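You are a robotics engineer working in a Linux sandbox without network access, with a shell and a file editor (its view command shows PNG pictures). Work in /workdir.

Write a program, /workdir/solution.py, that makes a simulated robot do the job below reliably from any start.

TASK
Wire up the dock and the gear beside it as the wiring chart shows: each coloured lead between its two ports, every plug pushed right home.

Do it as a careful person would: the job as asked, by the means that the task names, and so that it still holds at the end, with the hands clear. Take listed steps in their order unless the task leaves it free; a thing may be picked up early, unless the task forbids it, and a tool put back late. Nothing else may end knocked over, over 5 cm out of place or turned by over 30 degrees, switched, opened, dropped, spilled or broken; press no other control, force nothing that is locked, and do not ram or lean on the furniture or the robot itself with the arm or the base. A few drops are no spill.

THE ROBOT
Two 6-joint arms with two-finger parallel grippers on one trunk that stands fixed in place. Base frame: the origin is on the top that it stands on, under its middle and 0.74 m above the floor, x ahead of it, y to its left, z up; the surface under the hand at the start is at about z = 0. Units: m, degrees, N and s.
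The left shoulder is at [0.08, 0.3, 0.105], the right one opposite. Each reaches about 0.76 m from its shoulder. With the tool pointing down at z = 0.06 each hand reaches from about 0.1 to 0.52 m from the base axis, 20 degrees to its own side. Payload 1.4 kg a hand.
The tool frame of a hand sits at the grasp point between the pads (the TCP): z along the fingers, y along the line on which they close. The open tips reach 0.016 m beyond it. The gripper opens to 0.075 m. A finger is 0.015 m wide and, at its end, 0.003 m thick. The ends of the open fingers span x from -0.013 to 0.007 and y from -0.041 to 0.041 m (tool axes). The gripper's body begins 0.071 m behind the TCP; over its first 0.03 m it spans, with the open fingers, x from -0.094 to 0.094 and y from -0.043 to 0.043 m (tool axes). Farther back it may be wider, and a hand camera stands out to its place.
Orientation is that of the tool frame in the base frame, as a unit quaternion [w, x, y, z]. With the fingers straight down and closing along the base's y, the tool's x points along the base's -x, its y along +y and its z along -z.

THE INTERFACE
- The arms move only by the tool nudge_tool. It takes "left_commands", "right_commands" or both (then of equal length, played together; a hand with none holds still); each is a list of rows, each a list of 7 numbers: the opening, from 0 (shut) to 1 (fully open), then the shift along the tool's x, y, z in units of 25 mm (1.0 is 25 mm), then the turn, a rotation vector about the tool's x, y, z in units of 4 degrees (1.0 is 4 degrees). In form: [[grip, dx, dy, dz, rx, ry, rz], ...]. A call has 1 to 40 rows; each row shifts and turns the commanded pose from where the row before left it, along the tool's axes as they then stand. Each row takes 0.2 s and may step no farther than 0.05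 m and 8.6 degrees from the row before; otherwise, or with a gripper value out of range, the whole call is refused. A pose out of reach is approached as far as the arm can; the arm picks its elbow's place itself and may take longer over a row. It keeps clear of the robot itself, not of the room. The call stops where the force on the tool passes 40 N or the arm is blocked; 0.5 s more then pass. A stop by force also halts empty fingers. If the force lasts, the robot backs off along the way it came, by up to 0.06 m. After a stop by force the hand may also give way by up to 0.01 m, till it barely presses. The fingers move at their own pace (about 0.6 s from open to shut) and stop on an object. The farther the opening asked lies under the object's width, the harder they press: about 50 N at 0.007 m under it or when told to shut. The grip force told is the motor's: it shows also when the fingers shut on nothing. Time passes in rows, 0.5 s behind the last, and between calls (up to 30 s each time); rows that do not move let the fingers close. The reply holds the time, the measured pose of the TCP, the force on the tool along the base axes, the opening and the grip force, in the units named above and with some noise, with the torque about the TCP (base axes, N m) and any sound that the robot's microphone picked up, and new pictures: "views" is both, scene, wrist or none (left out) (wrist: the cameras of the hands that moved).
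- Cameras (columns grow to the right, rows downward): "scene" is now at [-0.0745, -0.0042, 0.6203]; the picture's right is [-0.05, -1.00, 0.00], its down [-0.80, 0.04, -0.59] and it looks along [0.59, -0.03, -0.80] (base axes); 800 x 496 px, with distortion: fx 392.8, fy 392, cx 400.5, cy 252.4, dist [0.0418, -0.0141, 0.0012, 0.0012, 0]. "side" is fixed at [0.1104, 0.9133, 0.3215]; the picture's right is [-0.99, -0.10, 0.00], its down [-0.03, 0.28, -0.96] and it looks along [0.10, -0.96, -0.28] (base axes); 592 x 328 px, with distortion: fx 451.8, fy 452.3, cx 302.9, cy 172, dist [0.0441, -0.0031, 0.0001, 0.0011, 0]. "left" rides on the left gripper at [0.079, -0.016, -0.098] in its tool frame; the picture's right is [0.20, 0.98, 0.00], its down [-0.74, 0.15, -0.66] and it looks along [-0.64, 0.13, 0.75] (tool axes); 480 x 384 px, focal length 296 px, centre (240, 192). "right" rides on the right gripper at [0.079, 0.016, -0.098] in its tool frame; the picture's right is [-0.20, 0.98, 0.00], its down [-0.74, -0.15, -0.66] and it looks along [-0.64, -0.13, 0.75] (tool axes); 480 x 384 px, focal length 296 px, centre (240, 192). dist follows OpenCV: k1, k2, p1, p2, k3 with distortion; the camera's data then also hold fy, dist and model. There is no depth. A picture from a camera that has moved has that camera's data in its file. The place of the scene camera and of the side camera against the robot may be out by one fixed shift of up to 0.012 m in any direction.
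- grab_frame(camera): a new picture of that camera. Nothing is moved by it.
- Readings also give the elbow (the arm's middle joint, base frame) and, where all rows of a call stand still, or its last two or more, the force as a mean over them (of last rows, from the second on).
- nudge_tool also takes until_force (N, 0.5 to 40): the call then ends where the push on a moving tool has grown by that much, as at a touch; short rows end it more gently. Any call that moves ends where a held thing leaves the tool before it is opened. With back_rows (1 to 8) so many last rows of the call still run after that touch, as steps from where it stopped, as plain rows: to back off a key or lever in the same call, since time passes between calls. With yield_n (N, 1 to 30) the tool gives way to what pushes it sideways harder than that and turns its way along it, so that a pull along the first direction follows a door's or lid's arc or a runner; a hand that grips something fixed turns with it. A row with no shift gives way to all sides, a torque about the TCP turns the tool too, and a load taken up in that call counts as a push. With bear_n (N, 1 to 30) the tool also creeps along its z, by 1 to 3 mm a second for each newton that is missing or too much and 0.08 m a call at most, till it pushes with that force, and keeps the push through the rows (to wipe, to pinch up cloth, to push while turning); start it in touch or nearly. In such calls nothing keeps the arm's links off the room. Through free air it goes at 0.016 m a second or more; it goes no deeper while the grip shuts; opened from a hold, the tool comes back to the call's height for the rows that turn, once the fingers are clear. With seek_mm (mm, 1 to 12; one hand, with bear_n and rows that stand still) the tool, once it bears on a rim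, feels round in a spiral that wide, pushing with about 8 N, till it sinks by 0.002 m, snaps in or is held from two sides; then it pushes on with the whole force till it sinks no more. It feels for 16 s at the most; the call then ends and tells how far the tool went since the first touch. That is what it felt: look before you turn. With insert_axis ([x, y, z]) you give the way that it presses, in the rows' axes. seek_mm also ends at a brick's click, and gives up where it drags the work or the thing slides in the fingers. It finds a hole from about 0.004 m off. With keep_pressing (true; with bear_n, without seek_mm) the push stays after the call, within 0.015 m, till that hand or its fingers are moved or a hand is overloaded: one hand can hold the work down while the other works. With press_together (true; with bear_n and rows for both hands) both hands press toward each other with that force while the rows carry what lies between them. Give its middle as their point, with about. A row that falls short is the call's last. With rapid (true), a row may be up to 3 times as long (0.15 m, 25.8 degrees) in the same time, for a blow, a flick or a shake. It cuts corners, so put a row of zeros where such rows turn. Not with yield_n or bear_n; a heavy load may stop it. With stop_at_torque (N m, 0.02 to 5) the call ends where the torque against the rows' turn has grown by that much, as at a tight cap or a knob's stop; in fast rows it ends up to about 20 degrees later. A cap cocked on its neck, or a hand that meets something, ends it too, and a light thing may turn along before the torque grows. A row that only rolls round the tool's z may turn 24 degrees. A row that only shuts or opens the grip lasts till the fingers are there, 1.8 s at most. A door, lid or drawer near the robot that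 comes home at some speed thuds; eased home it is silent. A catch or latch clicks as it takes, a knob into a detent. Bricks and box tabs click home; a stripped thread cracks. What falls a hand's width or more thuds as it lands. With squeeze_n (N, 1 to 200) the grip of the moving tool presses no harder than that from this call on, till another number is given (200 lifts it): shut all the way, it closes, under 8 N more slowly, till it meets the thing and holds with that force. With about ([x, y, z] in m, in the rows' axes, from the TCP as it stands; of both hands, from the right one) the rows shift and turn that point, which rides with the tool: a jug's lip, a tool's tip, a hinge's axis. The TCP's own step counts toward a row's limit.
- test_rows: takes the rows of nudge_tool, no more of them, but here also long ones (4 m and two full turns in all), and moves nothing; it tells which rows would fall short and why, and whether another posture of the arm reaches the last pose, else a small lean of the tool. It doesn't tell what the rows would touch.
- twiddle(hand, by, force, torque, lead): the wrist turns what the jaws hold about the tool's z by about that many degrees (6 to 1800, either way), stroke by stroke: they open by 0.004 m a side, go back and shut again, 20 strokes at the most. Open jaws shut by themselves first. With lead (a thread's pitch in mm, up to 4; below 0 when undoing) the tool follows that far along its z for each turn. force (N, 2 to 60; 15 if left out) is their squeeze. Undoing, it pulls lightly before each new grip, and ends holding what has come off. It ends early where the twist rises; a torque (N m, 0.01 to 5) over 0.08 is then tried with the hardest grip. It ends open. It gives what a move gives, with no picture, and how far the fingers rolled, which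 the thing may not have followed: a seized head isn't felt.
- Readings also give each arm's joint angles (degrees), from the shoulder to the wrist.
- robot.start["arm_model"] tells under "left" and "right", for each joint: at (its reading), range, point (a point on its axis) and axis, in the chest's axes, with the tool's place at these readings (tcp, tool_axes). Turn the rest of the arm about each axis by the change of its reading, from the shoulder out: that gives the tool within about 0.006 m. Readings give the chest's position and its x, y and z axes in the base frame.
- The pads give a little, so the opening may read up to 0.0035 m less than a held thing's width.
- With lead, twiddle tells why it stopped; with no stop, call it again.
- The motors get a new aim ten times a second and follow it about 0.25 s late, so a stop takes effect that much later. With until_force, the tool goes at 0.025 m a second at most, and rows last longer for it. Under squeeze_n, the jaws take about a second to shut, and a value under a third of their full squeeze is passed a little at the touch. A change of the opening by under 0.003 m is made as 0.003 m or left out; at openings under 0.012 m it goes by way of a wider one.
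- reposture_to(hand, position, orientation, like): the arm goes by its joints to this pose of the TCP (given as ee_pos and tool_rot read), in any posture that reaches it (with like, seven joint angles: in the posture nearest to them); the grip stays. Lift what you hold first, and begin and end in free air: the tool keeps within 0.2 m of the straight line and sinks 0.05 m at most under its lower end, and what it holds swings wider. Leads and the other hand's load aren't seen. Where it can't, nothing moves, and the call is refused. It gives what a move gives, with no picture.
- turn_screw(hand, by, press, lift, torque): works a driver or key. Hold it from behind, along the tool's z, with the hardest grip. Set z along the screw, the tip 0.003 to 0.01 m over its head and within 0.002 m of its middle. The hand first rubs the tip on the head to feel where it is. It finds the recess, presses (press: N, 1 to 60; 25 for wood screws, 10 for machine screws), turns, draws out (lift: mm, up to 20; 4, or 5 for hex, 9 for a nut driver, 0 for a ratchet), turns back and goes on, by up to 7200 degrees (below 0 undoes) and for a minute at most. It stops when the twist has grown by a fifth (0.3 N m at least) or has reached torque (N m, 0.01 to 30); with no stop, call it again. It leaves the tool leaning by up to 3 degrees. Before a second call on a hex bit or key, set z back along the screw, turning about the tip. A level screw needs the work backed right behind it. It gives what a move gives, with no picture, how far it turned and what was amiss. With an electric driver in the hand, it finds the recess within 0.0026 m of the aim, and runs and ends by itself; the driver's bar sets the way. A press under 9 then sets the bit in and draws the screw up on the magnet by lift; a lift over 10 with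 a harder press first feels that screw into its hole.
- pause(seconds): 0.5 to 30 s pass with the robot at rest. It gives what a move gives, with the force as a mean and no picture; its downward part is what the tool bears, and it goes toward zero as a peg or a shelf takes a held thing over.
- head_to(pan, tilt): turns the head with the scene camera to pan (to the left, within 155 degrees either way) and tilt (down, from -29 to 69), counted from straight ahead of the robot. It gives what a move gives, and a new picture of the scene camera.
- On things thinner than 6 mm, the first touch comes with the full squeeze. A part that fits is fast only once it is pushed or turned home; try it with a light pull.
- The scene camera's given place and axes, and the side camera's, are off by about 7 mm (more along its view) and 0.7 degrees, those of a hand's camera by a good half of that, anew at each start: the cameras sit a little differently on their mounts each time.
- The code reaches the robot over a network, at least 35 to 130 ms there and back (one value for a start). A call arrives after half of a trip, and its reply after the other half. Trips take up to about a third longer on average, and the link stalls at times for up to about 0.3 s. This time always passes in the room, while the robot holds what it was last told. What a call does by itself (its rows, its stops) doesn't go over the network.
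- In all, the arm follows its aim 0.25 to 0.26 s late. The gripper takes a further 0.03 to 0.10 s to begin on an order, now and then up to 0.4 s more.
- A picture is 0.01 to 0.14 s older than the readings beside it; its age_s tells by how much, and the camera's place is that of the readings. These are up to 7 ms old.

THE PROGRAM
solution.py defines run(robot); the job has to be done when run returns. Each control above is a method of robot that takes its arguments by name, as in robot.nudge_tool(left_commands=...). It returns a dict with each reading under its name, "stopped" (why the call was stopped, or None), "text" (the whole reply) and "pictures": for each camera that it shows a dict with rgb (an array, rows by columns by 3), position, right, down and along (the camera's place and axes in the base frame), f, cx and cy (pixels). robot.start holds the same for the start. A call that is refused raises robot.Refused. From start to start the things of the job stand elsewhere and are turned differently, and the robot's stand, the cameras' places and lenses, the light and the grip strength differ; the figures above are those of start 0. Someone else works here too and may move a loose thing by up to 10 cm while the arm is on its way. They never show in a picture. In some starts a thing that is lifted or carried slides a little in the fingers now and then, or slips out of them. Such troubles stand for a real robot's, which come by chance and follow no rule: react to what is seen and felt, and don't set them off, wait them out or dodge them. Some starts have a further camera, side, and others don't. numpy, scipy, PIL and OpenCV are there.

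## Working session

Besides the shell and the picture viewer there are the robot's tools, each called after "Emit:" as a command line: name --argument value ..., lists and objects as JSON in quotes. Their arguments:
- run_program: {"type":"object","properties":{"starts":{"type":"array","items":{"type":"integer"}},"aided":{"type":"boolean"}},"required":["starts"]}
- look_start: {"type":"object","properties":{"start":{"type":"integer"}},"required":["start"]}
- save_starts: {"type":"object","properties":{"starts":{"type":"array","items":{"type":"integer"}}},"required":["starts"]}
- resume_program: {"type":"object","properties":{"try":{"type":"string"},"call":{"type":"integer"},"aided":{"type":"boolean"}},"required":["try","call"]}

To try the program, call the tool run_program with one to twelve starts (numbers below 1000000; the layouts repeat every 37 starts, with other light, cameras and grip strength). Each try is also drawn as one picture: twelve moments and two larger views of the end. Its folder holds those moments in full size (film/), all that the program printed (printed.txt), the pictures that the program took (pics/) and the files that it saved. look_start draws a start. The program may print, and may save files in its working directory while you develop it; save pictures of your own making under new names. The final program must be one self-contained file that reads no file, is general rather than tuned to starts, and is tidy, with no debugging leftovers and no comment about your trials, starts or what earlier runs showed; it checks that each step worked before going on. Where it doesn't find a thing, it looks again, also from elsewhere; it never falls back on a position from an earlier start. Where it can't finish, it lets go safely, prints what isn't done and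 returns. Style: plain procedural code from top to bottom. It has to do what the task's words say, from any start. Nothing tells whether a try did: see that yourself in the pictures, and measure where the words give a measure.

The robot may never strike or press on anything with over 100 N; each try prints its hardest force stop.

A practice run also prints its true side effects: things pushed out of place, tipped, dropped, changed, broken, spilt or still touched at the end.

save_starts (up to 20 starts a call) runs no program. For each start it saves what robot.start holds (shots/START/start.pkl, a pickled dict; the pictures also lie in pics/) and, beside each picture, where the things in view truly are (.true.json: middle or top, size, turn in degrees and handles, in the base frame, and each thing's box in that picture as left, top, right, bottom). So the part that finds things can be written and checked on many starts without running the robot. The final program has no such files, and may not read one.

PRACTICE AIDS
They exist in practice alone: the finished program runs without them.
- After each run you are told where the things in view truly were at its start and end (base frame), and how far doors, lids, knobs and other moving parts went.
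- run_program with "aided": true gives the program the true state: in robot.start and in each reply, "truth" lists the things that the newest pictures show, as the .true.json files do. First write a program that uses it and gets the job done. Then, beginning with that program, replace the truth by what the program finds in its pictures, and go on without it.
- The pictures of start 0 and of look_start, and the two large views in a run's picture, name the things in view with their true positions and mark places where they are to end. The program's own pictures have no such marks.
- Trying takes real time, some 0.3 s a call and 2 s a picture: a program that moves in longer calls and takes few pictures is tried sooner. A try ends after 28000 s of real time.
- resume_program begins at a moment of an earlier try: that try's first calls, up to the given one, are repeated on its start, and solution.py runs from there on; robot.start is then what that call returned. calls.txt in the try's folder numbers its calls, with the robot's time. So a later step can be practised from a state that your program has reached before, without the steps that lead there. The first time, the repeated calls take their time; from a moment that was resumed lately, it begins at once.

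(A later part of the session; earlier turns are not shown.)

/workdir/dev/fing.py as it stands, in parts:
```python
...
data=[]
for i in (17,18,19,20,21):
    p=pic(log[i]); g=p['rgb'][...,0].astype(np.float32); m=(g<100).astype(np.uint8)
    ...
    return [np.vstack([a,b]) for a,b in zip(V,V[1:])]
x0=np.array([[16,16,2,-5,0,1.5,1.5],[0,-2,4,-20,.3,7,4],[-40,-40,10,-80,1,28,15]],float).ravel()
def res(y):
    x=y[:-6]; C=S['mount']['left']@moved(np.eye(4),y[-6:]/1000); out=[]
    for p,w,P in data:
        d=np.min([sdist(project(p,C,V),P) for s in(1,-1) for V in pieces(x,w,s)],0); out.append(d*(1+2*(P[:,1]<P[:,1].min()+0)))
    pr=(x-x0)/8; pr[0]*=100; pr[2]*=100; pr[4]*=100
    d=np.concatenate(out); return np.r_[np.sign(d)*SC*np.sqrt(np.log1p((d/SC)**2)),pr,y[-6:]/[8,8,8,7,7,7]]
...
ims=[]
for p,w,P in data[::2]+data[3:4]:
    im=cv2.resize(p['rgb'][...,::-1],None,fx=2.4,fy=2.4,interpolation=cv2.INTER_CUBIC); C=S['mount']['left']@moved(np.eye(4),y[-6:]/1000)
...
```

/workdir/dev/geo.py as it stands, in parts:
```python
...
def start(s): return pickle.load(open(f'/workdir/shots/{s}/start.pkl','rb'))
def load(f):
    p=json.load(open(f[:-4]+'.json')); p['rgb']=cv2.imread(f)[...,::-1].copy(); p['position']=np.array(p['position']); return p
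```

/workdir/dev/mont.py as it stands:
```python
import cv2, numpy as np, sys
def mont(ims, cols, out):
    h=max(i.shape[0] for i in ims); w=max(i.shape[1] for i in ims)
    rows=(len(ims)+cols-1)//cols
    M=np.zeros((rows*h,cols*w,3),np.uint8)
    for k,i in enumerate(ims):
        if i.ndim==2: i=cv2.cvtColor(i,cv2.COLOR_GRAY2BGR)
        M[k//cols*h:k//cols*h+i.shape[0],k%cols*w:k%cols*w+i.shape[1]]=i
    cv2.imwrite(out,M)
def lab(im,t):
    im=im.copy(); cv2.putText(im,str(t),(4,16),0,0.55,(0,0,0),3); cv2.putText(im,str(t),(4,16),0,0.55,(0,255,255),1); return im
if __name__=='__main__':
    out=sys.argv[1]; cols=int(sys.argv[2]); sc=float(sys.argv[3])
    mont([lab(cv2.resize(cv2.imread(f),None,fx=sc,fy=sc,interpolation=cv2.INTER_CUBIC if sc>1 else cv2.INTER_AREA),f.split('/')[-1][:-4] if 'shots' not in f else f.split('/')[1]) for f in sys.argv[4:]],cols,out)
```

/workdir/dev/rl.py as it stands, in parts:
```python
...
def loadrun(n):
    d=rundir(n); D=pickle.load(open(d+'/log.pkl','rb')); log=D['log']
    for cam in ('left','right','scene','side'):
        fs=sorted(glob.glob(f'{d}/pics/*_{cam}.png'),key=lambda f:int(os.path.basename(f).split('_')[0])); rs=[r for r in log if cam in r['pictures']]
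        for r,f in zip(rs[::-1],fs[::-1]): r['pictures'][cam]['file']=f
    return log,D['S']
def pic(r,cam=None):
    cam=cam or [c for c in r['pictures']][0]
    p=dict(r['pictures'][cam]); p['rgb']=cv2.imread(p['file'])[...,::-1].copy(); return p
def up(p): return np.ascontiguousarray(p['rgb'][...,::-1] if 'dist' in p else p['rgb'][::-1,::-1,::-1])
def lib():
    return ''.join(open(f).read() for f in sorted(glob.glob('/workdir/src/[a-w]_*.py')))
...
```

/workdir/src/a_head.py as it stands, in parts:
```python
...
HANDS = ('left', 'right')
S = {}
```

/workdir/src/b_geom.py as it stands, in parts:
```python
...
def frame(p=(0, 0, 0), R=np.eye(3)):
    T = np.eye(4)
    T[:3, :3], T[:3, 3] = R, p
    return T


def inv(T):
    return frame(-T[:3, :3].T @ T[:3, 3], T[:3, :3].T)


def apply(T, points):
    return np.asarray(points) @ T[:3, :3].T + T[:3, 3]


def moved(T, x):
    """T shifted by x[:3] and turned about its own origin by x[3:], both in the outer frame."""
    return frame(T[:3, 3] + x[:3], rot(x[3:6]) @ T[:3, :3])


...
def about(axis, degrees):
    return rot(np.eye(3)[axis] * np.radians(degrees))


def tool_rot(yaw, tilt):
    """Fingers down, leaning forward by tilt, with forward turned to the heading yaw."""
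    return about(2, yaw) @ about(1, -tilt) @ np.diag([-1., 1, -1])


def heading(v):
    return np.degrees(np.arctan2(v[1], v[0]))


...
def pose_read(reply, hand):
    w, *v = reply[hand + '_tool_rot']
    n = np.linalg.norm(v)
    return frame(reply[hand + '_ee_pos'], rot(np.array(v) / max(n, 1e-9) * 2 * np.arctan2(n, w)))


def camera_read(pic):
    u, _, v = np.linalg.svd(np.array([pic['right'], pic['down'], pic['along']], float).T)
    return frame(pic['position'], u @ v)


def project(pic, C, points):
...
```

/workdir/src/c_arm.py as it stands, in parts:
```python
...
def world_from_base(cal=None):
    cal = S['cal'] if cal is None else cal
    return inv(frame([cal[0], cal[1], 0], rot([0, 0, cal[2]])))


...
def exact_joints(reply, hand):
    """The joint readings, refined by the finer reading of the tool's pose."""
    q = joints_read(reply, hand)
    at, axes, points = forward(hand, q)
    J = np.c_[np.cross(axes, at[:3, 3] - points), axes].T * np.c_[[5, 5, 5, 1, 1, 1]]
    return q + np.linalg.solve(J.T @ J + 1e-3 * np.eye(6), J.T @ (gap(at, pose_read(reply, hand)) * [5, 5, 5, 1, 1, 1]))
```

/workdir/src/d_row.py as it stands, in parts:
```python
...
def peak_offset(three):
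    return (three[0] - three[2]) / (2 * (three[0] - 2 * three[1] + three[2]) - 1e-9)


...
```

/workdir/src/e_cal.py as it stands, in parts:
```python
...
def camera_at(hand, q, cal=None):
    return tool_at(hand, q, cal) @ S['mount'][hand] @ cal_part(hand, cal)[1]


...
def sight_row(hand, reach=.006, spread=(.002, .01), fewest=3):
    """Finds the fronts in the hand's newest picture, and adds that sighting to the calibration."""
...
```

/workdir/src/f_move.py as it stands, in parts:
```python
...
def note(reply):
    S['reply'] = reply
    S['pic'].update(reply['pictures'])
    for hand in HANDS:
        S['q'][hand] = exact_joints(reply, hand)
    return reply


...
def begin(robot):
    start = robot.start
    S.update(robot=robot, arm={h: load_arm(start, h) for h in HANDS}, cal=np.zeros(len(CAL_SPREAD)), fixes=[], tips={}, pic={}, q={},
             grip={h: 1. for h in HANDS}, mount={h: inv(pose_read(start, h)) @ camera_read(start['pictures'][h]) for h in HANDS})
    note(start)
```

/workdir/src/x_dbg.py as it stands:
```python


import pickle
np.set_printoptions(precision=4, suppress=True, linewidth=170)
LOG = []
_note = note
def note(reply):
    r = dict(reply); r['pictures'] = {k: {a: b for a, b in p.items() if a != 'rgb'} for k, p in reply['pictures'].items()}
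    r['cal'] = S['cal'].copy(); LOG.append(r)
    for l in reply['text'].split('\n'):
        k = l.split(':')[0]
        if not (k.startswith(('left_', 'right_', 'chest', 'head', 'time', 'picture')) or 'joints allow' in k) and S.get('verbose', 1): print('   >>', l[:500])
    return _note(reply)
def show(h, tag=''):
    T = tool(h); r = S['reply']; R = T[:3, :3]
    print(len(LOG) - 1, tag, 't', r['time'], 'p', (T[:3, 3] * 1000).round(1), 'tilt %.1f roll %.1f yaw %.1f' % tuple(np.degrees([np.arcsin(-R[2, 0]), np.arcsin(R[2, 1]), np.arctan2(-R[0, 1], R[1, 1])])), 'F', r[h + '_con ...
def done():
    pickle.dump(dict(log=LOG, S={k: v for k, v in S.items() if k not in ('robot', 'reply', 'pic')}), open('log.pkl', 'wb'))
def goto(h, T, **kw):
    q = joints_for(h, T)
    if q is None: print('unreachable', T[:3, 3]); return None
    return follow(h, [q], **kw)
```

View /workdir/v/a.png

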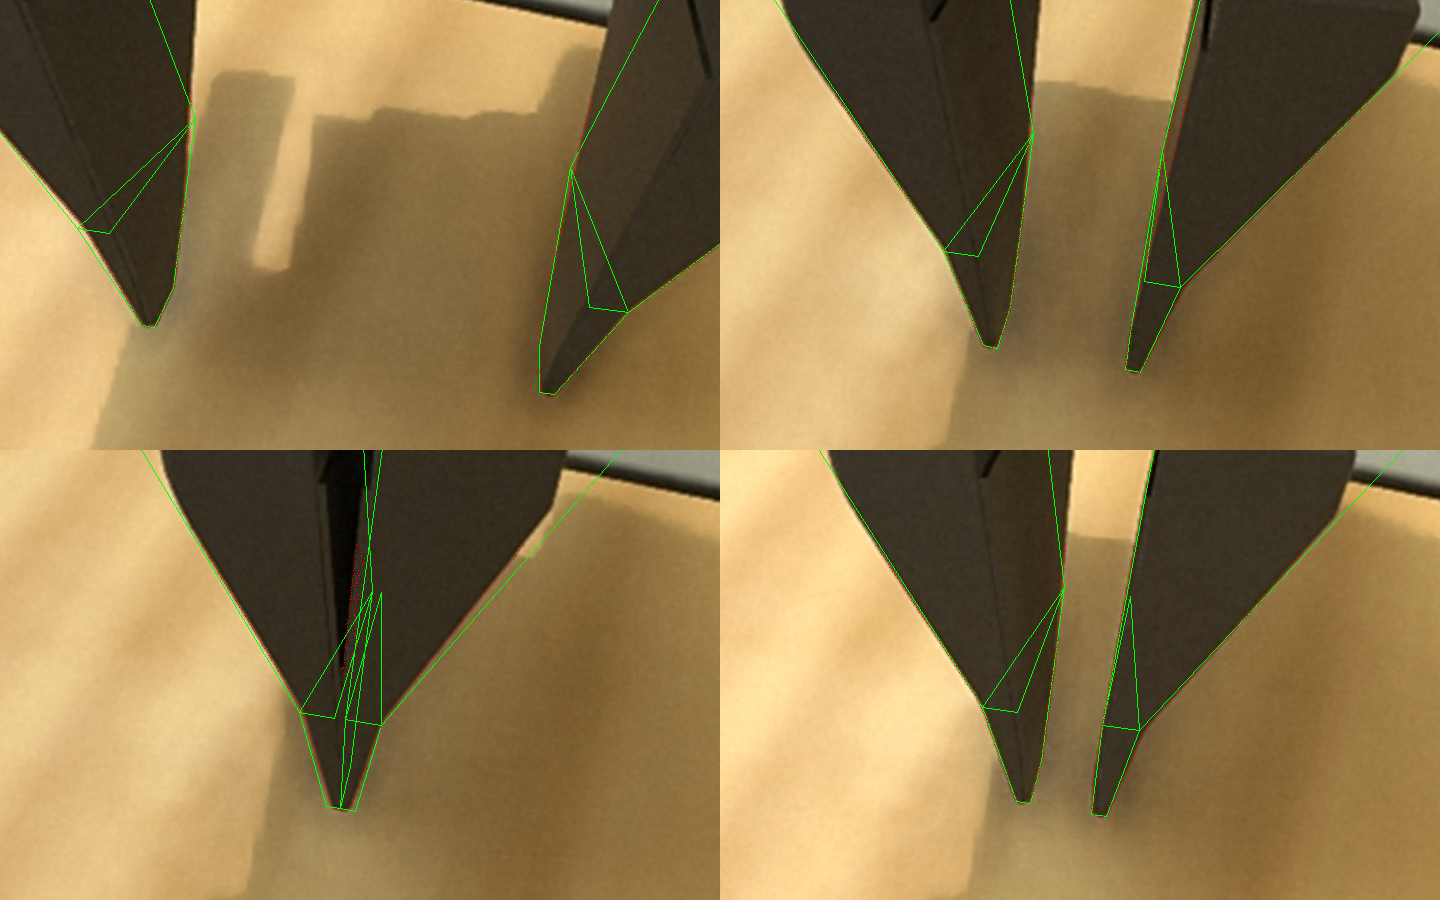

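```bash
cd /workdir/dev; python3 - <<'E'
s=open('fing.py').read()
s=s.replace("(17,18,19,20,21)","(17,18,19,20)").replace("data[::2]+data[3:4]","data")
s=s.replace("[[16,16,2,-5,0,1.5,1.5],[0,-2,4,-20,.3,7,4],[-40,-40,10,-80,1,28,15]]","[[16,16,2,-8,0,2.8,2.5],[-12,-6,4,-30,.6,6.5,4],[-50,-40,10,-88,1,24,15]]")
s=s.replace("pr=(x-x0)/8","pr=(x-x0)/2")
s+="\npickle.dump(y,open('fing.pkl','wb'))\n"
open('fing.py','w').write(s)
E
python3 fing.py
```

```text
[2.21 2.78 3.66]
594.3917761350979 0.17787645274501507
255.04776764400754 0.17327427788275152
134.15209414656596 0.16077153793497354
[[ 16.    16.     2.   -10.17   0.     2.93   2.5 ]
 [-11.04 -10.     2.04 -33.32   0.88   7.75   4.  ]
 [-50.8  -41.47   2.2  -86.36   3.33  24.25  15.  ]] [ 2.5   2.57  1.34 -3.69 -2.93  1.65]
```

```bash
cd /workdir/src; cat > e2_finger.py <<'E'
E
rm e2_finger.py; cat > g_finger.py <<'E'


# ---------------------------------------------------------------- the fingers in the hand's pictures

FINGER = np.array([  # three cross-sections of a finger from its tip up, in tool axes, y from its pad outward
    [[2, 0, 16], [2, 2.9, 16], [-10.2, 0, 16], [-10.2, 2.5, 16]],
    [[2, .9, -11], [2, 7.8, -11], [-33.3, .9, -10], [-33.3, 4, -10]],
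    [[2, 3.3, -51], [2, 24.3, -51], [-86.4, 3.3, -41.5], [-86.4, 15, -41.5]]]) / 1000


def finger_pieces(width):
    return [(FINGER[i:i + 2].reshape(-1, 3) + [0, width / 2, 0]) * [1, side, 1] for side in (1, -1) for i in (0, 1)]


def outline_mask(shape, outlines, corner=(0, 0)):
    """The share of each pixel that the convex hulls of these sets of picture points cover."""
    mask = np.zeros((shape[0] * 4, shape[1] * 4), np.uint8)
    for points in outlines:
        cv2.fillConvexPoly(mask, cv2.convexHull(np.int32(np.clip(points - corner + .5, -2000, 2000) * 64 - 8)), 255, cv2.LINE_8, 4)
    return cv2.resize(mask, shape[1::-1], interpolation=cv2.INTER_AREA).astype(np.float32) / 255


def find_fingertips(pic, C, width, reach=24):
    """For each finger: the place of its tip in tool axes, where the picture shows it, and the score of the match."""
    red, found = pic['rgb'][..., 0].astype(np.float32), []
    outlines = [project(pic, C, piece) for piece in finger_pieces(width)]
    for side in (1, -1):
        tip = (FINGER[0, :2].mean(0) + [0, width / 2, 0]) * [1, side, 1]
        at = project(pic, C, tip)[0]
        u, v = np.int32(at) - [12, 6]
        patch = cv2.GaussianBlur(-outline_mask((26, 25), outlines, (u, v)), (0, 0), .7)
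        score = cv2.matchTemplate(red[v - reach:v + 26 + reach, u - reach:u + 25 + reach], patch, cv2.TM_CCOEFF_NORMED)
        r, c = np.add(np.unravel_index(np.argmax(score[1:-1, 1:-1]), (2 * reach - 1,) * 2), 1)
        found.append((tip, at + [c + peak_offset(score[r, c - 1:c + 2]) - reach, r + peak_offset(score[r - 1:r + 2, c]) - reach], score[r, c]))
    return found
E
cd ../dev; cat > fing2.py <<'E'
from rl import *
exec(lib())
np.set_printoptions(precision=2,suppress=True,linewidth=170)
D={h:[[],[]] for h in HANDS}; Ms={h:[] for h in HANDS}
for s in range(37):
    st=pickle.load(open(f'../shots/{s}/start.pkl','rb'))
    for h in HANDS:
        p=st['pictures'][h]; M=inv(pose_read(st,h))@camera_read(p)
        f=find_fingertips(p,M,st[h+'_width'])
        for k,(tip,uv,sc) in enumerate(f):
            if sc>.8:
                r=M[:3,:3]@[(uv[0]+.5-p['cx'])/p['f'],(uv[1]+.5-p['cy'])/p['f'],1]; X=M[:3,3]+r*(tip[2]-M[2,3])/r[2]
                D[h][k].append(np.r_[(X-tip)[:2]*1000,sc])
        if min(f[0][2],f[1][2])>.85:
            m=least_squares(lambda m:(project(p,M@moved(np.eye(4),np.r_[m[:3]/1000,0,0,m[3]/1000]),[t[0] for t in f])-[t[1] for t in f]).ravel(),np.zeros(4)).x
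            Ms[h].append(np.r_[M[:3,:3]@m[:3],m[3]])
for h in HANDS:
    for k in (0,1):
        d=np.array(D[h][k]); print(h,k,len(d),d.mean(0),np.median(d,0),d.std(0))
    d=np.array(Ms[h]); print(len(d),d.mean(0),d.std(0))
print(np.array(Ms['left']))
log,S0=loadrun(8)
for r in log:
    for h in HANDS:
        if h in r['pictures'] and r[h+'_width']>.07: print(h,[(t[1],round(float(t[2]),2)) for t in find_fingertips(pic(r,h),S0['mount'][h],r[h+'_width'])])
E
python3 fing2.py
```

```text
left 0 28 [4.39 2.07 0.94] [3.73 2.43 0.96] [3.66 3.92 0.05]
left 1 20 [4.42 3.1  0.92] [3.76 2.43 0.94] [3.99 3.29 0.05]
8 [-4.05 -2.87 -2.54 -0.22] [ 4.97  2.87  9.79 11.35]
right 0 21 [4.49 0.45 0.91] [4.36 1.3  0.92] [2.92 2.96 0.05]
right 1 27 [5.93 1.01 0.91] [5.69 1.72 0.95] [4.17 3.51 0.07]
5 [-4.12 -0.05 -1.49 -0.6 ] [1.97 3.4  3.44 4.62]
[[ -7.29  -3.62   3.18   5.43]
 [ -1.59  -1.36   2.33   3.51]
 [ -9.77  -5.    -0.08   4.52]
 [ -6.39  -7.55   3.21   9.71]
 [  6.43  -5.88 -27.21 -29.05]
 [ -3.67   0.04  -3.26  -0.6 ]
 [ -9.01  -0.19   5.25  -0.68]
 [ -1.12   0.61  -3.76   5.37]]
left [(array([317.75, 165.06]), 0.93), (array([176.45, 148.88]), 0.71)]
right [(array([301.19, 169.21]), 0.74), (array([158.45, 169.02]), 0.96)]
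left [(array([317.41, 164.49]), 0.94), (array([145.58, 144.09]), 0.66)]
left [(array([317.96, 164.82]), 0.8), (array([167.51, 141.92]), 0.78)]
left [(array([317.42, 166.91]), 0.86), (array([151.29, 136.08]), 0.9)]
left [(array([317.44, 164.84]), 0.94), (array([148.33, 139.96]), 0.67)]
left [(array([317.37, 164.71]), 0.95), (array([165.4 , 148.02]), 0.81)]
right [(array([324.02, 141.89]), 0.99), (array([157.85, 169.51]), 0.98)]
right [(array([324.03, 141.76]), 0.96), (array([158.06, 169.98]), 0.98)]
right [(array([323.84, 138.23]), 0.8), (array([157.79, 169.45]), 0.89)]
right [(array([323.94, 141.73]), 0.98), (array([158.68, 169.66]), 0.94)]
right [(array([324.2 , 141.27]), 0.94), (array([157.8 , 169.63]), 0.88)]
left [(array([316.97, 164.76]), 0.94), (array([151.34, 135.84]), 0.95)]
right [(array([324.53, 142.18]), 0.78), (array([158.59, 169.34]), 0.85)]
```

```bash
cd /workdir/src; python3 - <<'E'
s=open('g_finger.py').read()
s=s.replace("""    [[2, 0, 16], [2, 2.9, 16], [-10.2, 0, 16], [-10.2, 2.5, 16]],
    [[2, .9, -11], [2, 7.8, -11], [-33.3, .9, -10], [-33.3, 4, -10]],
    [[2, 3.3, -51], [2, 24.3, -51], [-86.4, 3.3, -41.5], [-86.4, 15, -41.5]]]) / 1000""","""    [[6.7, 0, 16], [6.7, 2.9, 16], [-5.5, 0, 16], [-5.5, 2.5, 16]],
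    [[6.7, .9, -11], [6.7, 7.8, -11], [-28.6, .9, -10], [-28.6, 4, -10]],
    [[6.7, 3.3, -51], [6.7, 24.3, -51], [-82, 3.3, -41.5], [-82, 15, -41.5]]]) / 1000""")
s+='''

def sight_fingers(hand):
    """Adds the open fingertips in the hand's newest picture to the calibration; true once both are well known."""
    pic, sightings = S['pic'][hand], S['tip sightings'][hand]
    found = find_fingertips(pic, S['mount'][hand], S['reply'][hand + '_width'])
    for earlier, (_, at, score) in zip(sightings, found):
        if score > .9:
            earlier.append((score, *at))
    if not all(sightings):
        return False
    best = [np.array(sorted(s)[-3:]) for s in sightings]
    S['tips'][hand] = pic, [f[0] for f in found], np.array([np.median(b[b[:, 0] > b[-1, 0] - .03, 1:], 0) for b in best])
    return all(b[-1, 0] > .96 or len(b) == 3 and np.ptp(b[:, 1:], axis=0).max() < 1 for b in best)
'''
open('g_finger.py','w').write(s)
s=open('f_move.py').read()
s=s.replace("    note(start)","    S['tip sightings'] = {h: ([], []) for h in HANDS}\n    note(start)")
open('f_move.py','w').write(s)
s=open('x_dbg.py').read()
s=s.replace("or 'joints allow' in k)","or 'joints allow' in k or 'so far' in k)")
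s=s.replace("if k not in ('robot', 'reply', 'pic')","if k not in ('robot', 'reply', 'pic', 'tips')")
open('x_dbg.py','w').write(s)
E
cat > t1.py <<'E'
def run(robot):
    begin(robot)
    S['cal'][:3]=[.467,.119,0]; S['cal0']=S['cal'].copy()
    truth=[t for t in robot.start['truth'] if 'plug' in t['name']]
    for h,s in (('left',1),('right',-1)):
        goto(h,world_from_base()@frame([.2,.3*s,.12],tool_rot(0,10)),look=True); print(sight_fingers(h))
    for h,ys in (('right',(-.42,-.3,-.15,-.05,-.33)),('left',(.27,.15,.05,-.05,.1))):
        for y,yaw,tilt,x,z in zip(ys,(0,30,-25,0,55),(25,30,25,38,25),(-.11,-.10,-.11,-.06,-.1),(.07,.06,.07,.05,.07)):
            goto(h,frame([x,y,z],tool_rot(yaw,tilt)),look=True); sight_fingers(h); f=sight_row(h,.025,(.012,.06),5)
        goto(h,world_from_base()@frame([.25,.3 if h=='left' else -.3,.14],tool_rot(0,15)))
    print(S['cal'])
    for h,k in (('right',8),('right',9),('right',7),('left',1),('left',0),('left',4),('left',3)):
        t=truth[k]; P=world_from_base()@frame(t['centre'],about(2,90+t['yaw'])); yaw=heading(P[:3,0])
        if h=='left' and k==1: goto('right',world_from_base()@frame([.25,-.3,.14],tool_rot(0,15)))
        for back,z,tilt in ((0,.1,10),(0,.05,15),(.01,.035,35),(0,.1,20)):
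            r=goto(h,frame(P[:3,3]*[1,1,0]-back*P[:3,0]+[0,0,z],tool_rot(min(yaw,105),tilt)),look=z<.1 or tilt<15,grip=.6); show(h,t['name'])
    done()
E
cd ..; ./mk t1.py
```

```text
(no output)
```

Emit:
run_program --starts '[0]' --aided true

```text
start 0: the program ran to its end; ended at 65 s after 31 calls; force stops 0; side effects: none; picture: runs/009_start0/film.png
truly, at the start (base frame, m): green lead middle [0.418, 0.267, 0.003]; green plug middle [0.342, 0.387, 0.006], turned 33.0 degrees; green plug middle [0.39, 0.409, 0.006], turned 33.0 degrees; blue lead middle [0.259, 0.239, 0.003]; blue plug middle [0.212, 0.378, 0.006], turned 9.0 degrees; blue plug middle [0.265, 0.378, 0.006], turned 9.0 degrees; red lead middle [0.388, -0.039, 0.003]; red plug middle [0.404, 0.066, 0.006], turned 24.0 degrees; red plug middle [0.455, 0.08, 0.006], turned 24.0 degrees; yellow lead middle [0.232, -0.033, 0.003]; yellow plug middle [0.203, 0.113, 0.007], turned 1.0 degrees; yellow plug middle [0.255, 0.106, 0.007], turned 1.0 degrees; black lead middle [0.309, -0.342, 0.004]; black plug middle [0.233, -0.213, 0.007], turned 18.0 degrees; black plug middle [0.288, -0.207, 0.007], turned 24.0 degrees; purple lead middle [0.337, -0.264, 0.003]
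truly, at the end (base frame, m): green lead middle [0.418, 0.267, 0.003]; green plug middle [0.342, 0.387, 0.006], turned 33.0 degrees; green plug middle [0.39, 0.409, 0.006], turned 33.0 degrees; blue lead middle [0.259, 0.239, 0.003]; blue plug middle [0.212, 0.378, 0.006], turned 9.0 degrees; blue plug middle [0.265, 0.378, 0.006], turned 9.0 degrees; red lead middle [0.388, -0.039, 0.003]; red plug middle [0.404, 0.066, 0.006], turned 24.0 degrees; red plug middle [0.455, 0.08, 0.006], turned 24.0 degrees; yellow lead middle [0.232, -0.033, 0.003]; yellow plug middle [0.203, 0.113, 0.007], turned 1.0 degrees; yellow plug middle [0.255, 0.106, 0.007], turned 1.0 degrees; black lead middle [0.309, -0.342, 0.004]; black plug middle [0.233, -0.213, 0.007], turned 18.0 degrees; black plug middle [0.288, -0.207, 0.007], turned 24.0 degrees; purple lead middle [0.337, -0.264, 0.003]
 32.1 p [-213.6 -415.3  140.5] tilt 15.4 roll 0.6 yaw 1.5 F [1.0, -0.2, -0.1] w 0.0749 0.1
unreachable [-0.1774 -0.3242  0.1   ]
14 black plug t 32.1 p [-213.6 -415.3  140.5] tilt 15.4 roll 0.6 yaw 1.5 F [1.0, -0.2, -0.1] w 0.0749 0.1
15 yellow plug t 36.2 p [-200.1   -7.1  100.9] tilt 10.5 roll -0.1 yaw 88.8 F [-4.3, -9.0, -4.4] w 0.045 0.0
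16 yellow plug t 37.6 p [-206.9  -16.7   45.2] tilt 13.5 roll 0.5 yaw 90.1 F [3.7, 7.4, 0.5] w 0.045 0.0
17 yellow plug t 39.2 p [-206.3  -20.1   35.8] tilt 34.9 roll 0.3 yaw 89.8 F [4.0, 5.5, 0.8] w 0.045 0.1
18 yellow plug t 40.6 p [-204.7   -7.9  104.5] tilt 21.7 roll -0.1 yaw 90.6 F [-4.2, -6.7, -3.3] w 0.045 0.1
20 green plug t 48.5 p [-66.6 288.1  99.7] tilt 9.1 roll 0.1 yaw 103.4 F [-5.1, -2.8, -2.3] w 0.045 0.0
21 green plug t 49.9 p [-67.4 289.3  49.2] tilt 15.0 roll 0.8 yaw 105.4 F [0.1, 1.2, 2.6] w 0.045 0.0
22 green plug t 51.6 p [-61.2 280.3  34.6] tilt 34.1 roll 1.0 yaw 104.3 F [-5.9, -0.6, 0.3] w 0.045 0.0
23 green plug t 53.0 p [-64.1 292.6  98. ] tilt 22.0 roll -1.6 yaw 106.6 F [1.9, 1.0, -3.0] w 0.045 0.0
24 green plug t 54.4 p [-113.2  267.8  102.7] tilt 10.0 roll 0.8 yaw 105.3 F [4.7, 0.6, 1.3] w 0.045 0.1
25 green plug t 55.8 p [-112.5  267.8   49. ] tilt 14.0 roll -0.0 yaw 103.6 F [-0.5, 0.5, 1.6] w 0.045 0.0
26 green plug t 57.5 p [-107.5  260.2   34.1] tilt 34.6 roll -0.8 yaw 105.2 F [-4.4, 1.1, -0.6] w 0.045 0.2
27 green plug t 58.9 p [-111.8  269.2  100.7] tilt 21.4 roll -0.1 yaw 105.8 F [0.8, -0.5, -2.3] w 0.045 0.0
unreachable [-0.0568 -0.0532  0.1   ]
27 red plug t 58.9 p [-111.8  269.2  100.7] tilt 21.4 roll -0.1 yaw 105.8 F [0.8, -0.5, -2.3] w 0.045 0.0
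unreachable [-0.0568 -0.0532  0.05  ]
27 red plug t 58.9 p [-111.8  269.2  100.7] tilt 21.4 roll -0.1 yaw 105.8 F [0.8, -0.5, -2.3] w 0.045 0.0
unreachable [-0.0529 -0.0624  0.035 ]
27 red plug t 58.9 p [-111.8  269.2  100.7] tilt 21.4 roll -0.1 yaw 105.8 F [0.8, -0.5, -2.3] w 0.045 0.0
unreachable [-0.0568 -0.0532  0.1   ]
27 red plug t 58.9 p [-111.8  269.2  100.7] tilt 21.4 roll -0.1 yaw 105.8 F [0.8, -0.5, -2.3] w 0.045 0.0
28 blue plug t 60.5 p [-193.9  262.5  101.8] tilt 9.6 roll 0.5 yaw 98.4 F [2.7, 0.4, 1.7] w 0.045 0.1
29 blue plug t 61.9 p [-189.   258.    48.4] tilt 14.2 roll -0.1 yaw 96.5 F [-0.8, 0.2, 2.1] w 0.045 0.1
30 blue plug t 63.6 p [-185.9  251.    34.6] tilt 34.7 roll -0.4 yaw 98.3 F [-2.0, 1.1, 1.4] w 0.045 0.2
31 blue plug t 65.0 p [-190.7  264.6  101.3] tilt 21.7 roll -0.4 yaw 99.1 F [-1.1, -0.8, -3.0] w 0.045 0.1
```

```bash
cd /workdir; head -5 runs/009_start0/printed.txt; python3 dev/rl.py 9 3 1 15-17 20-22 28-30
```

```text
False
False
[ 0.4599  0.1201  0.0169 -0.0107  0.0003  0.0088  0.0362 -0.0067 -0.0599  0.0026 -0.0026 -0.003  -0.0036  0.0017  0.0031  0.0232  0.0142 -0.0082  0.0204  0.0314 -0.0152
 -0.0004 -0.0015 -0.0021  0.0009 -0.0031 -0.0075]
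unreachable [-0.2325 -0.3293  0.1   ]
9
```

View /workdir/v/a.png

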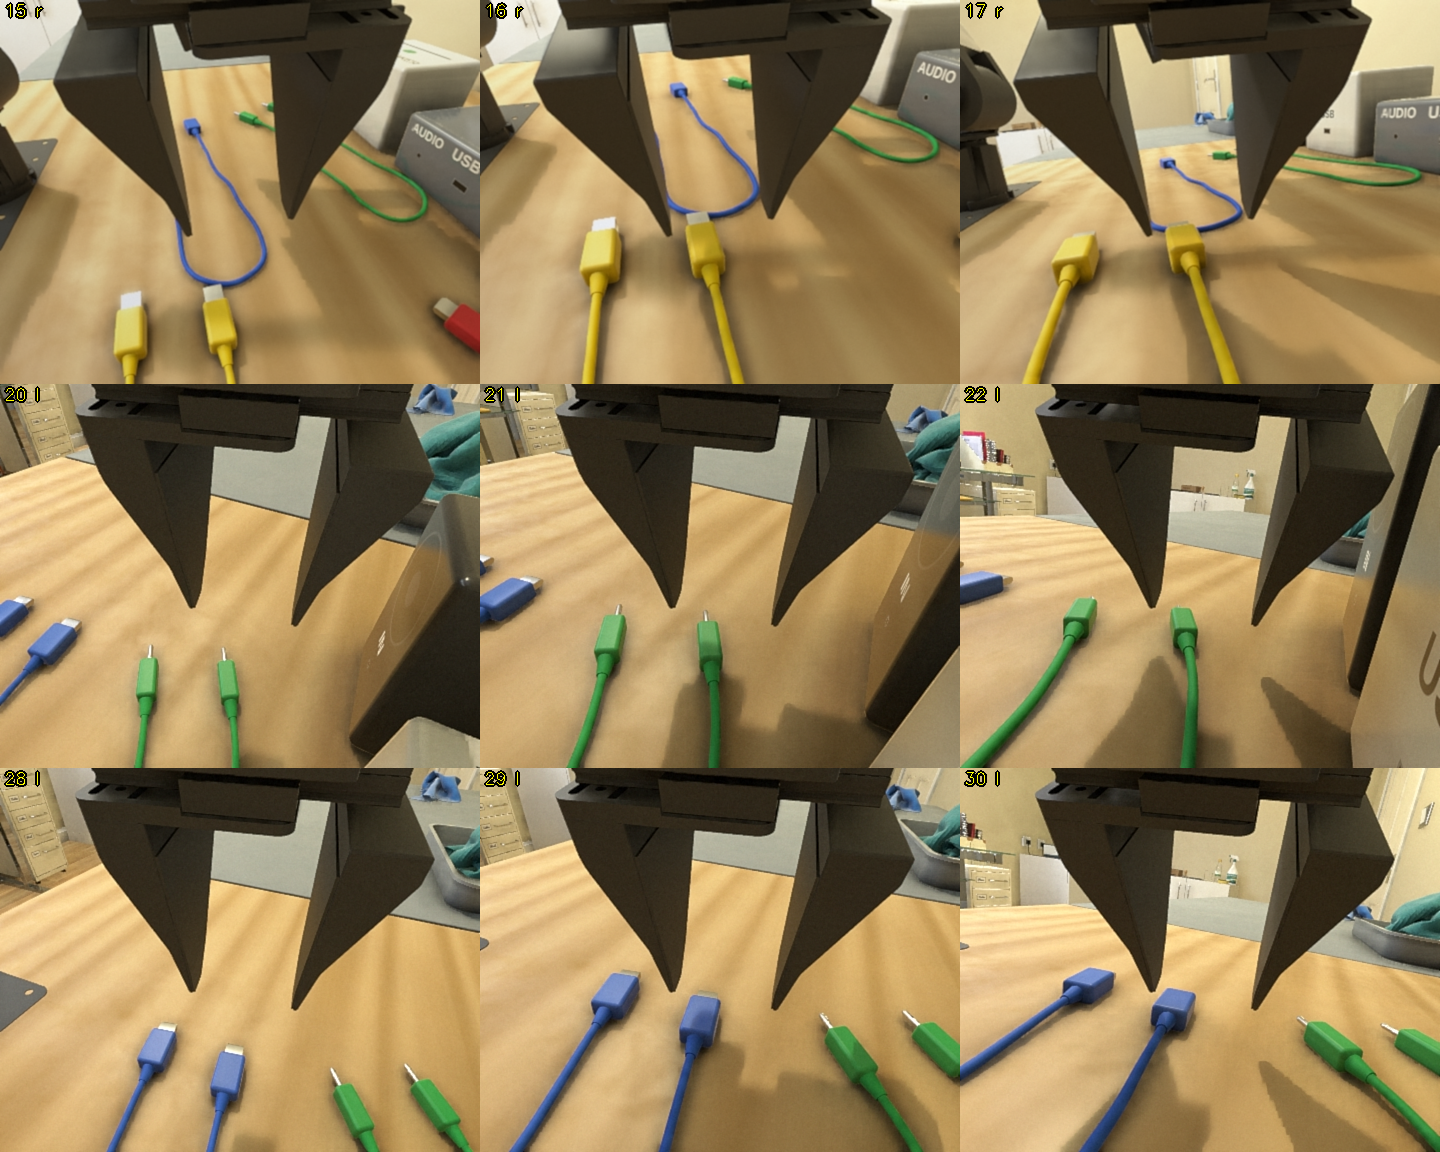

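```bash
cd /workdir/src; cat > h_plug.py <<'E'


# ---------------------------------------------------------------- plugs in pictures
# A plug's frame lies in the middle of its body's front: x toward the tip, y across its width.

PLUGS = {  # the body's length, width and height, and the length of the tip
    'audio': (.027, .012, .012, .014), 'usb': (.026, .018, .012, .010), 'lan': (.027, .016, .014, .013), 'dc': (.027, .013, .013, .010)}
LEADS = {  # the wiring chart: each lead's kind and the numbers of its two ports
    'green': ('audio', 0, 2), 'blue': ('usb', 1, 3), 'red': ('usb', 4, 7), 'yellow': ('lan', 5, 8), 'black': ('dc', 6, 10), 'purple': ('dc', 9, 11)}
ROUNDING, RELIEF, CORD = .002, (.010, .004, .003), .002
CORNERS = np.array([[x, y, z] for x in (-1, 1) for y in (-1, 1) for z in (-1, 1)])
RING = np.array([[0, np.cos(a), np.sin(a)] for a in np.arange(10) * np.pi / 5])


def colour_maps(pic):
    """For each lead's colour, how surely each pixel shows it, from 0 to 1."""
    if 'maps' in pic:
        return pic['maps']
    rgb = pic['rgb'].astype(np.float32)
    r, g, b = rgb[::4, ::4].reshape(-1, 3).T
    wood = (r > g) & (g > b) & (r - b > .3 * r) & (r - b < .68 * r) & (g > .6 * r) & (r > 70) & (r < 250)
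    desk = np.median(np.c_[r, g, b][wood], 0) if wood.sum() > 200 else np.array([171., 135, 82])
    r, g, b = np.moveaxis(rgb * np.float32(np.clip([171, 135, 82] / desk * desk[1] / 135, .85, 1.2)), 2, 0)
    top = np.maximum(np.maximum(r, g), b) + 12
    tints = {'green': ((g - np.maximum(r, b)) / top, .14, .3), 'blue': ((b - r - np.maximum(r - g, g - b)) / top, .14, .36),
             'red': ((r - g - abs(g - b)) / top, .27, .45), 'purple': ((np.minimum(r, b) - g) / top, .1, .26),
             'yellow': ((np.minimum(r, g) - b) / top, .45, .24)}
    tints['blue'] = (np.minimum(b - r, 3 * (g - r) + 10) / top * (b > g) - (b <= g), .16, .36)
    maps = {c: np.clip((t - middle) / span + .5, 0, 1) for c, (t, middle, span) in tints.items()}
    dark = np.maximum((top - 12) / desk[1] - .16, (r - b) / desk[1] * 1.25)
    maps['black'] = np.clip((.42 - dark) / .3 + .5, 0, 1) * (1 - np.max([maps[c] for c in ('green', 'blue', 'purple', 'red')], 0))
    pic['maps'] = maps
    return maps


def hull_distance(points, pixels):
    """Distance of each pixel from the convex hull of the points, below zero inside."""
    P = points[cv2.convexHull(np.float32(points), returnPoints=False).ravel()]
    edge = np.roll(P, -1, 0) - P
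    length = np.hypot(*edge.T) + 1e-9
    ex, ey = edge.T / length
    dx, dy = pixels[:, :1] - P[:, 0], pixels[:, 1:] - P[:, 1]
    out, along = (dx * ey - dy * ex).max(1), dx * ex + dy * ey
    return np.where(out > 0, np.sqrt(((dx * ey - dy * ex) ** 2 + (along - np.clip(along, 0, length)) ** 2).min(1)), out)


def plug_distances(pic, C, P, size, pixels):
    """Distance of each pixel from the plug's body and from its strain relief, and the pixels to a metre there."""
    length, width, height = size[:3]
    scale = pic['f'] / max((apply(P, [-length / 2, 0, 0]) - C[:3, 3]) @ C[:3, 2], .03)
    core = CORNERS * (np.array([length, width, height]) / 2 - ROUNDING) - [length / 2, 0, 0]
    cone = np.r_[RING * RELIEF[1] - [length, 0, 0], RING * RELIEF[2] - [length + RELIEF[0], 0, 0]]
    seen = project(pic, C, apply(P, np.r_[core, cone]))
    return hull_distance(seen[:8], pixels) - ROUNDING * scale, hull_distance(seen[8:], pixels), scale
E
cd ../dev; cat > pf1.py <<'E'
from rl import *
exec(lib())
np.set_printoptions(precision=2,suppress=True,linewidth=170)
log,S0=loadrun(9); S.update(S0)
ims=[]
for i in (1,2,16,21,29):
    p=pic(log[i]); m=colour_maps(p)
    im=np.zeros(p['rgb'].shape,np.float32)
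    for c,col in dict(green=(0,255,0),blue=(255,80,0),red=(0,0,255),yellow=(0,255,255),purple=(255,0,255),black=(160,160,160)).items(): im+=m[c][...,None]*col
    ims.append(np.clip(im,0,255).astype(np.uint8)[::-1,::-1])
ims.append(up(pic(log[2])))
mont(ims,3,'/workdir/v/a.png')
E
python3 pf1.py
```

```text
(no output)
```

View /workdir/v/a.png

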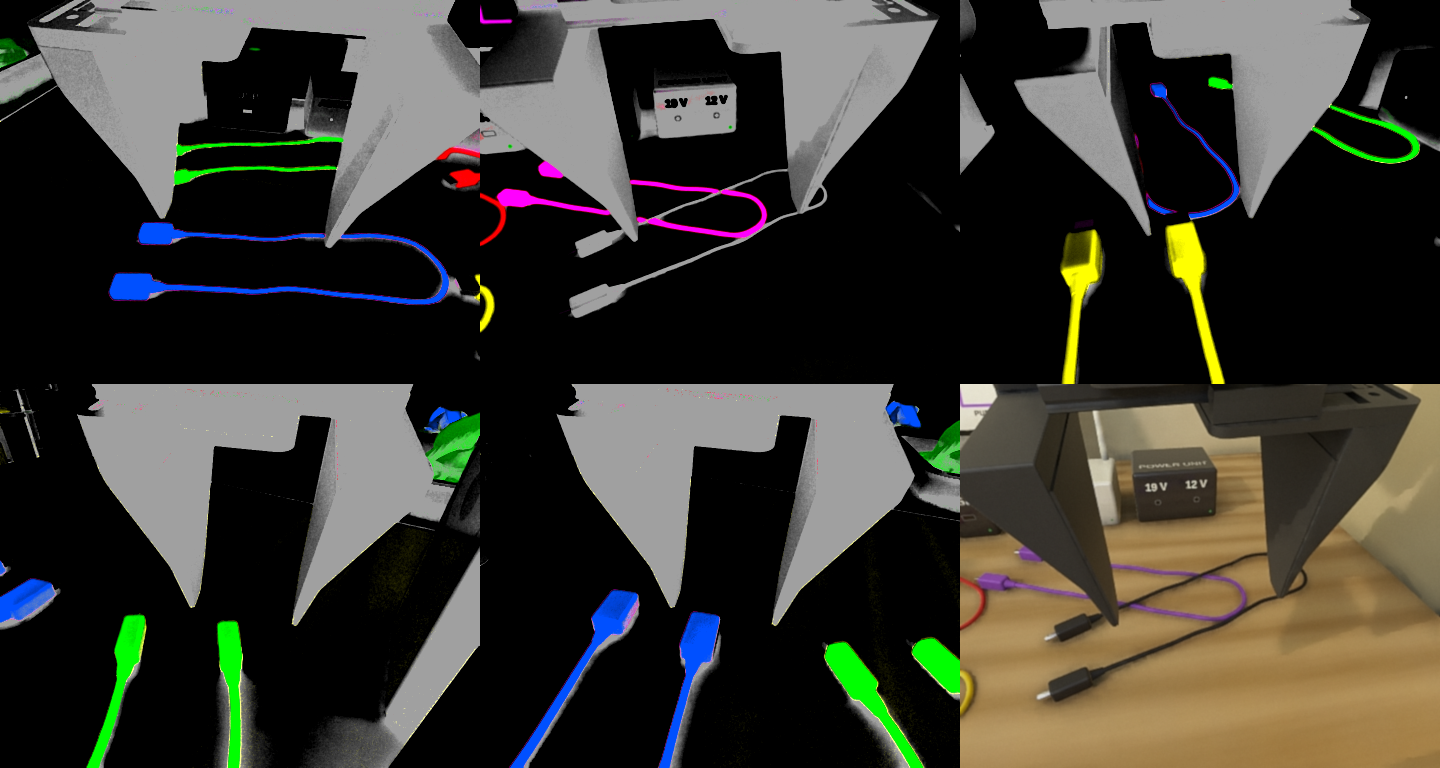

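```bash
cd /workdir/dev; cat > pf2.py <<'E'
from rl import *
exec(lib())
np.set_printoptions(precision=2,suppress=True,linewidth=170)
log,S0=loadrun(9); S.update(S0)
truth=[t for t in log[0]['truth'] if 'plug' in t['name']]
ims=[]
for k,idx in ((7,(15,16,17)),(6,(15,16,17)),(1,(20,21,22,24,25)),(0,(20,21,24,25,26,29)),(3,(1,28,29,30)),(2,(1,28,29)),(8,(2,)),(9,(2,))):
    t=truth[k]; col=t['name'].split()[0]; size0=np.array(PLUGS[LEADS[col][0]]); P0=world_from_base()@frame(t['centre'],about(2,90+t['yaw']))@frame([t['size'][2]/2-size0[3],0,0])
    obs=[]
    for i in idx:
        r=log[i]; h=list(r['pictures'])[0]; p=pic(r); C=camera_at(h,exact_joints(r,h)); m=colour_maps(p)[col]
        x=np.zeros(4)
        for band in (14,6,4):
            P=moved(P0,np.r_[x[:3],0,0,x[3]]); c=project(p,C,apply(P,[-.017,0,0]))[0]
            pix=np.mgrid[-70:71,-70:71].reshape(2,-1).T+np.int32(c); pix=pix[(pix>=0).all(1)&(pix<[480,384]).all(1)]
            a,b,sc=plug_distances(p,C,P,size0,pix); cord=hull_distance(project(p,C,apply(P,np.r_[RING*.0045-[.035,0,0],RING*.01-[.07,0,0]])),pix)
            pix=pix[(abs(np.minimum(a,b))<band)&(cord>0)]; o=m[pix[:,1],pix[:,0]]
            def f(x):
                a,b,sc=plug_distances(p,C,moved(P0,np.r_[x[:3],0,0,x[3]]),size0,pix); return np.r_[1/(1+np.exp(np.minimum(a,b)/(band/6)))-o,x[2]/.0002]
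            x=least_squares(f,x,x_scale=[.001]*3+[.02]).x
        obs.append((p,C,pix,o,x))
    def g(y):
        global RELIEF
        RELIEF=tuple(y[3:6]); out=[]
        for j,(p,C,pix,o,x) in enumerate(obs):
            x=y[6+4*j:10+4*j]; a,b,sc=plug_distances(p,C,moved(P0,np.r_[x[:3],0,0,x[3]]),y[:3],pix); out+=[1/(1+np.exp(np.minimum(a,b)/.6))-o,[x[2]/.0003]]
        return np.concatenate(out+[(y[3:6]-[.01,.004,.003])/.001])
    y=least_squares(g,np.r_[size0[:3],.01,.004,.003,np.concatenate([o[4] for o in obs])],x_scale=.001).x
    print(col,y[:6]*1000); print((y[6:].reshape(-1,4)*[1000,1000,1000,57.3]).T)
    for j,(p,C,pix,o,x) in list(enumerate(obs))[:2]:
        x=y[6+4*j:10+4*j]; P=moved(P0,np.r_[x[:3],0,0,x[3]]); c=project(p,C,apply(P,[-.012,0,0]))[0]; u,v=np.int32(c)-45
        M=np.array([[4,0,-4*u],[0,4,-4*v]],float); im=cv2.warpAffine(p['rgb'][...,::-1],M,(360,360),flags=cv2.INTER_CUBIC)
        gx=np.mgrid[:360,:360][::-1].reshape(2,-1).T/4+[u,v]; a,b,_=plug_distances(p,C,P,y[:3],gx); im[(abs(np.minimum(a,b))<.15).reshape(360,360)]=(0,0,255)
        tip=project(p,C,apply(P,[[size0[3],0,0]]))[0]; cv2.circle(im,tuple(np.int32((tip-[u,v])*4)),2,(0,0,255),-1)
        ims.append(im[::-1,::-1])
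    RELIEF=(.01,.004,.003)
mont([ims[i] for i in (0,1,4,5,8,9,12,13)],4,'/workdir/v/a.png')
E
python3 pf2.py
```

```text
yellow [27.34 15.98 12.91 10.06  5.21  3.32]
[[-12.27 -10.8  -10.02]
 [ -2.28   0.53   2.92]
 [  0.07  -0.04  -0.1 ]
 [  2.16   1.42   0.36]]
yellow [25.33 14.81 12.44  9.99  4.77  2.95]
[[-11.71 -10.69 -10.21]
 [ -6.28  -2.94  -0.19]
 [ -0.05  -0.08   0.29]
 [  0.88   0.5   -0.3 ]]
green [26.98 10.98 10.7   9.96  4.65  2.79]
[[-11.78  -9.42  -8.6  -11.72 -10.94]
 [  1.53  -0.83  -0.78   0.33  -1.02]
 [  0.04  -0.05  -0.32   0.06   0.07]
 [  1.34   0.67  -0.41   0.35   0.07]]
green [27.33 10.87 10.79  9.97  4.3   2.83]
[[-11.54  -9.37 -10.93  -9.62  -9.39 -11.94]
 [  1.06  -0.74   0.22  -0.26  -1.43  -1.98]
 [  0.03  -0.06   0.06   0.01  -0.27   0.05]
 [  2.2    2.47   1.43   0.91  -0.39   0.04]]
blue [26.89 15.86 10.    9.95  4.77  2.73]
[[-18.16 -10.98 -10.71 -12.35]
 [  4.81   0.25  -0.55  -0.88]
 [  0.05   0.09   0.04  -0.46]
 [ -0.51   0.52   1.21   4.13]]
blue [27.1  15.81 10.43  9.92  4.83  2.63]
[[-16.91 -11.45 -11.32]
 [  4.26  -0.17  -0.2 ]
 [  0.12  -0.06  -0.11]
 [  0.4    2.02   3.14]]
black [27.66 13.27 10.39 10.06  5.22  3.29]
[[-8.58]
 [-1.65]
 [ 0.  ]
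 [-1.76]]
black [27.23 16.12  7.   10.04  4.61  3.29]
[[-9.4 ]
 [-1.01]
 [ 0.  ]
 [-1.37]]
```

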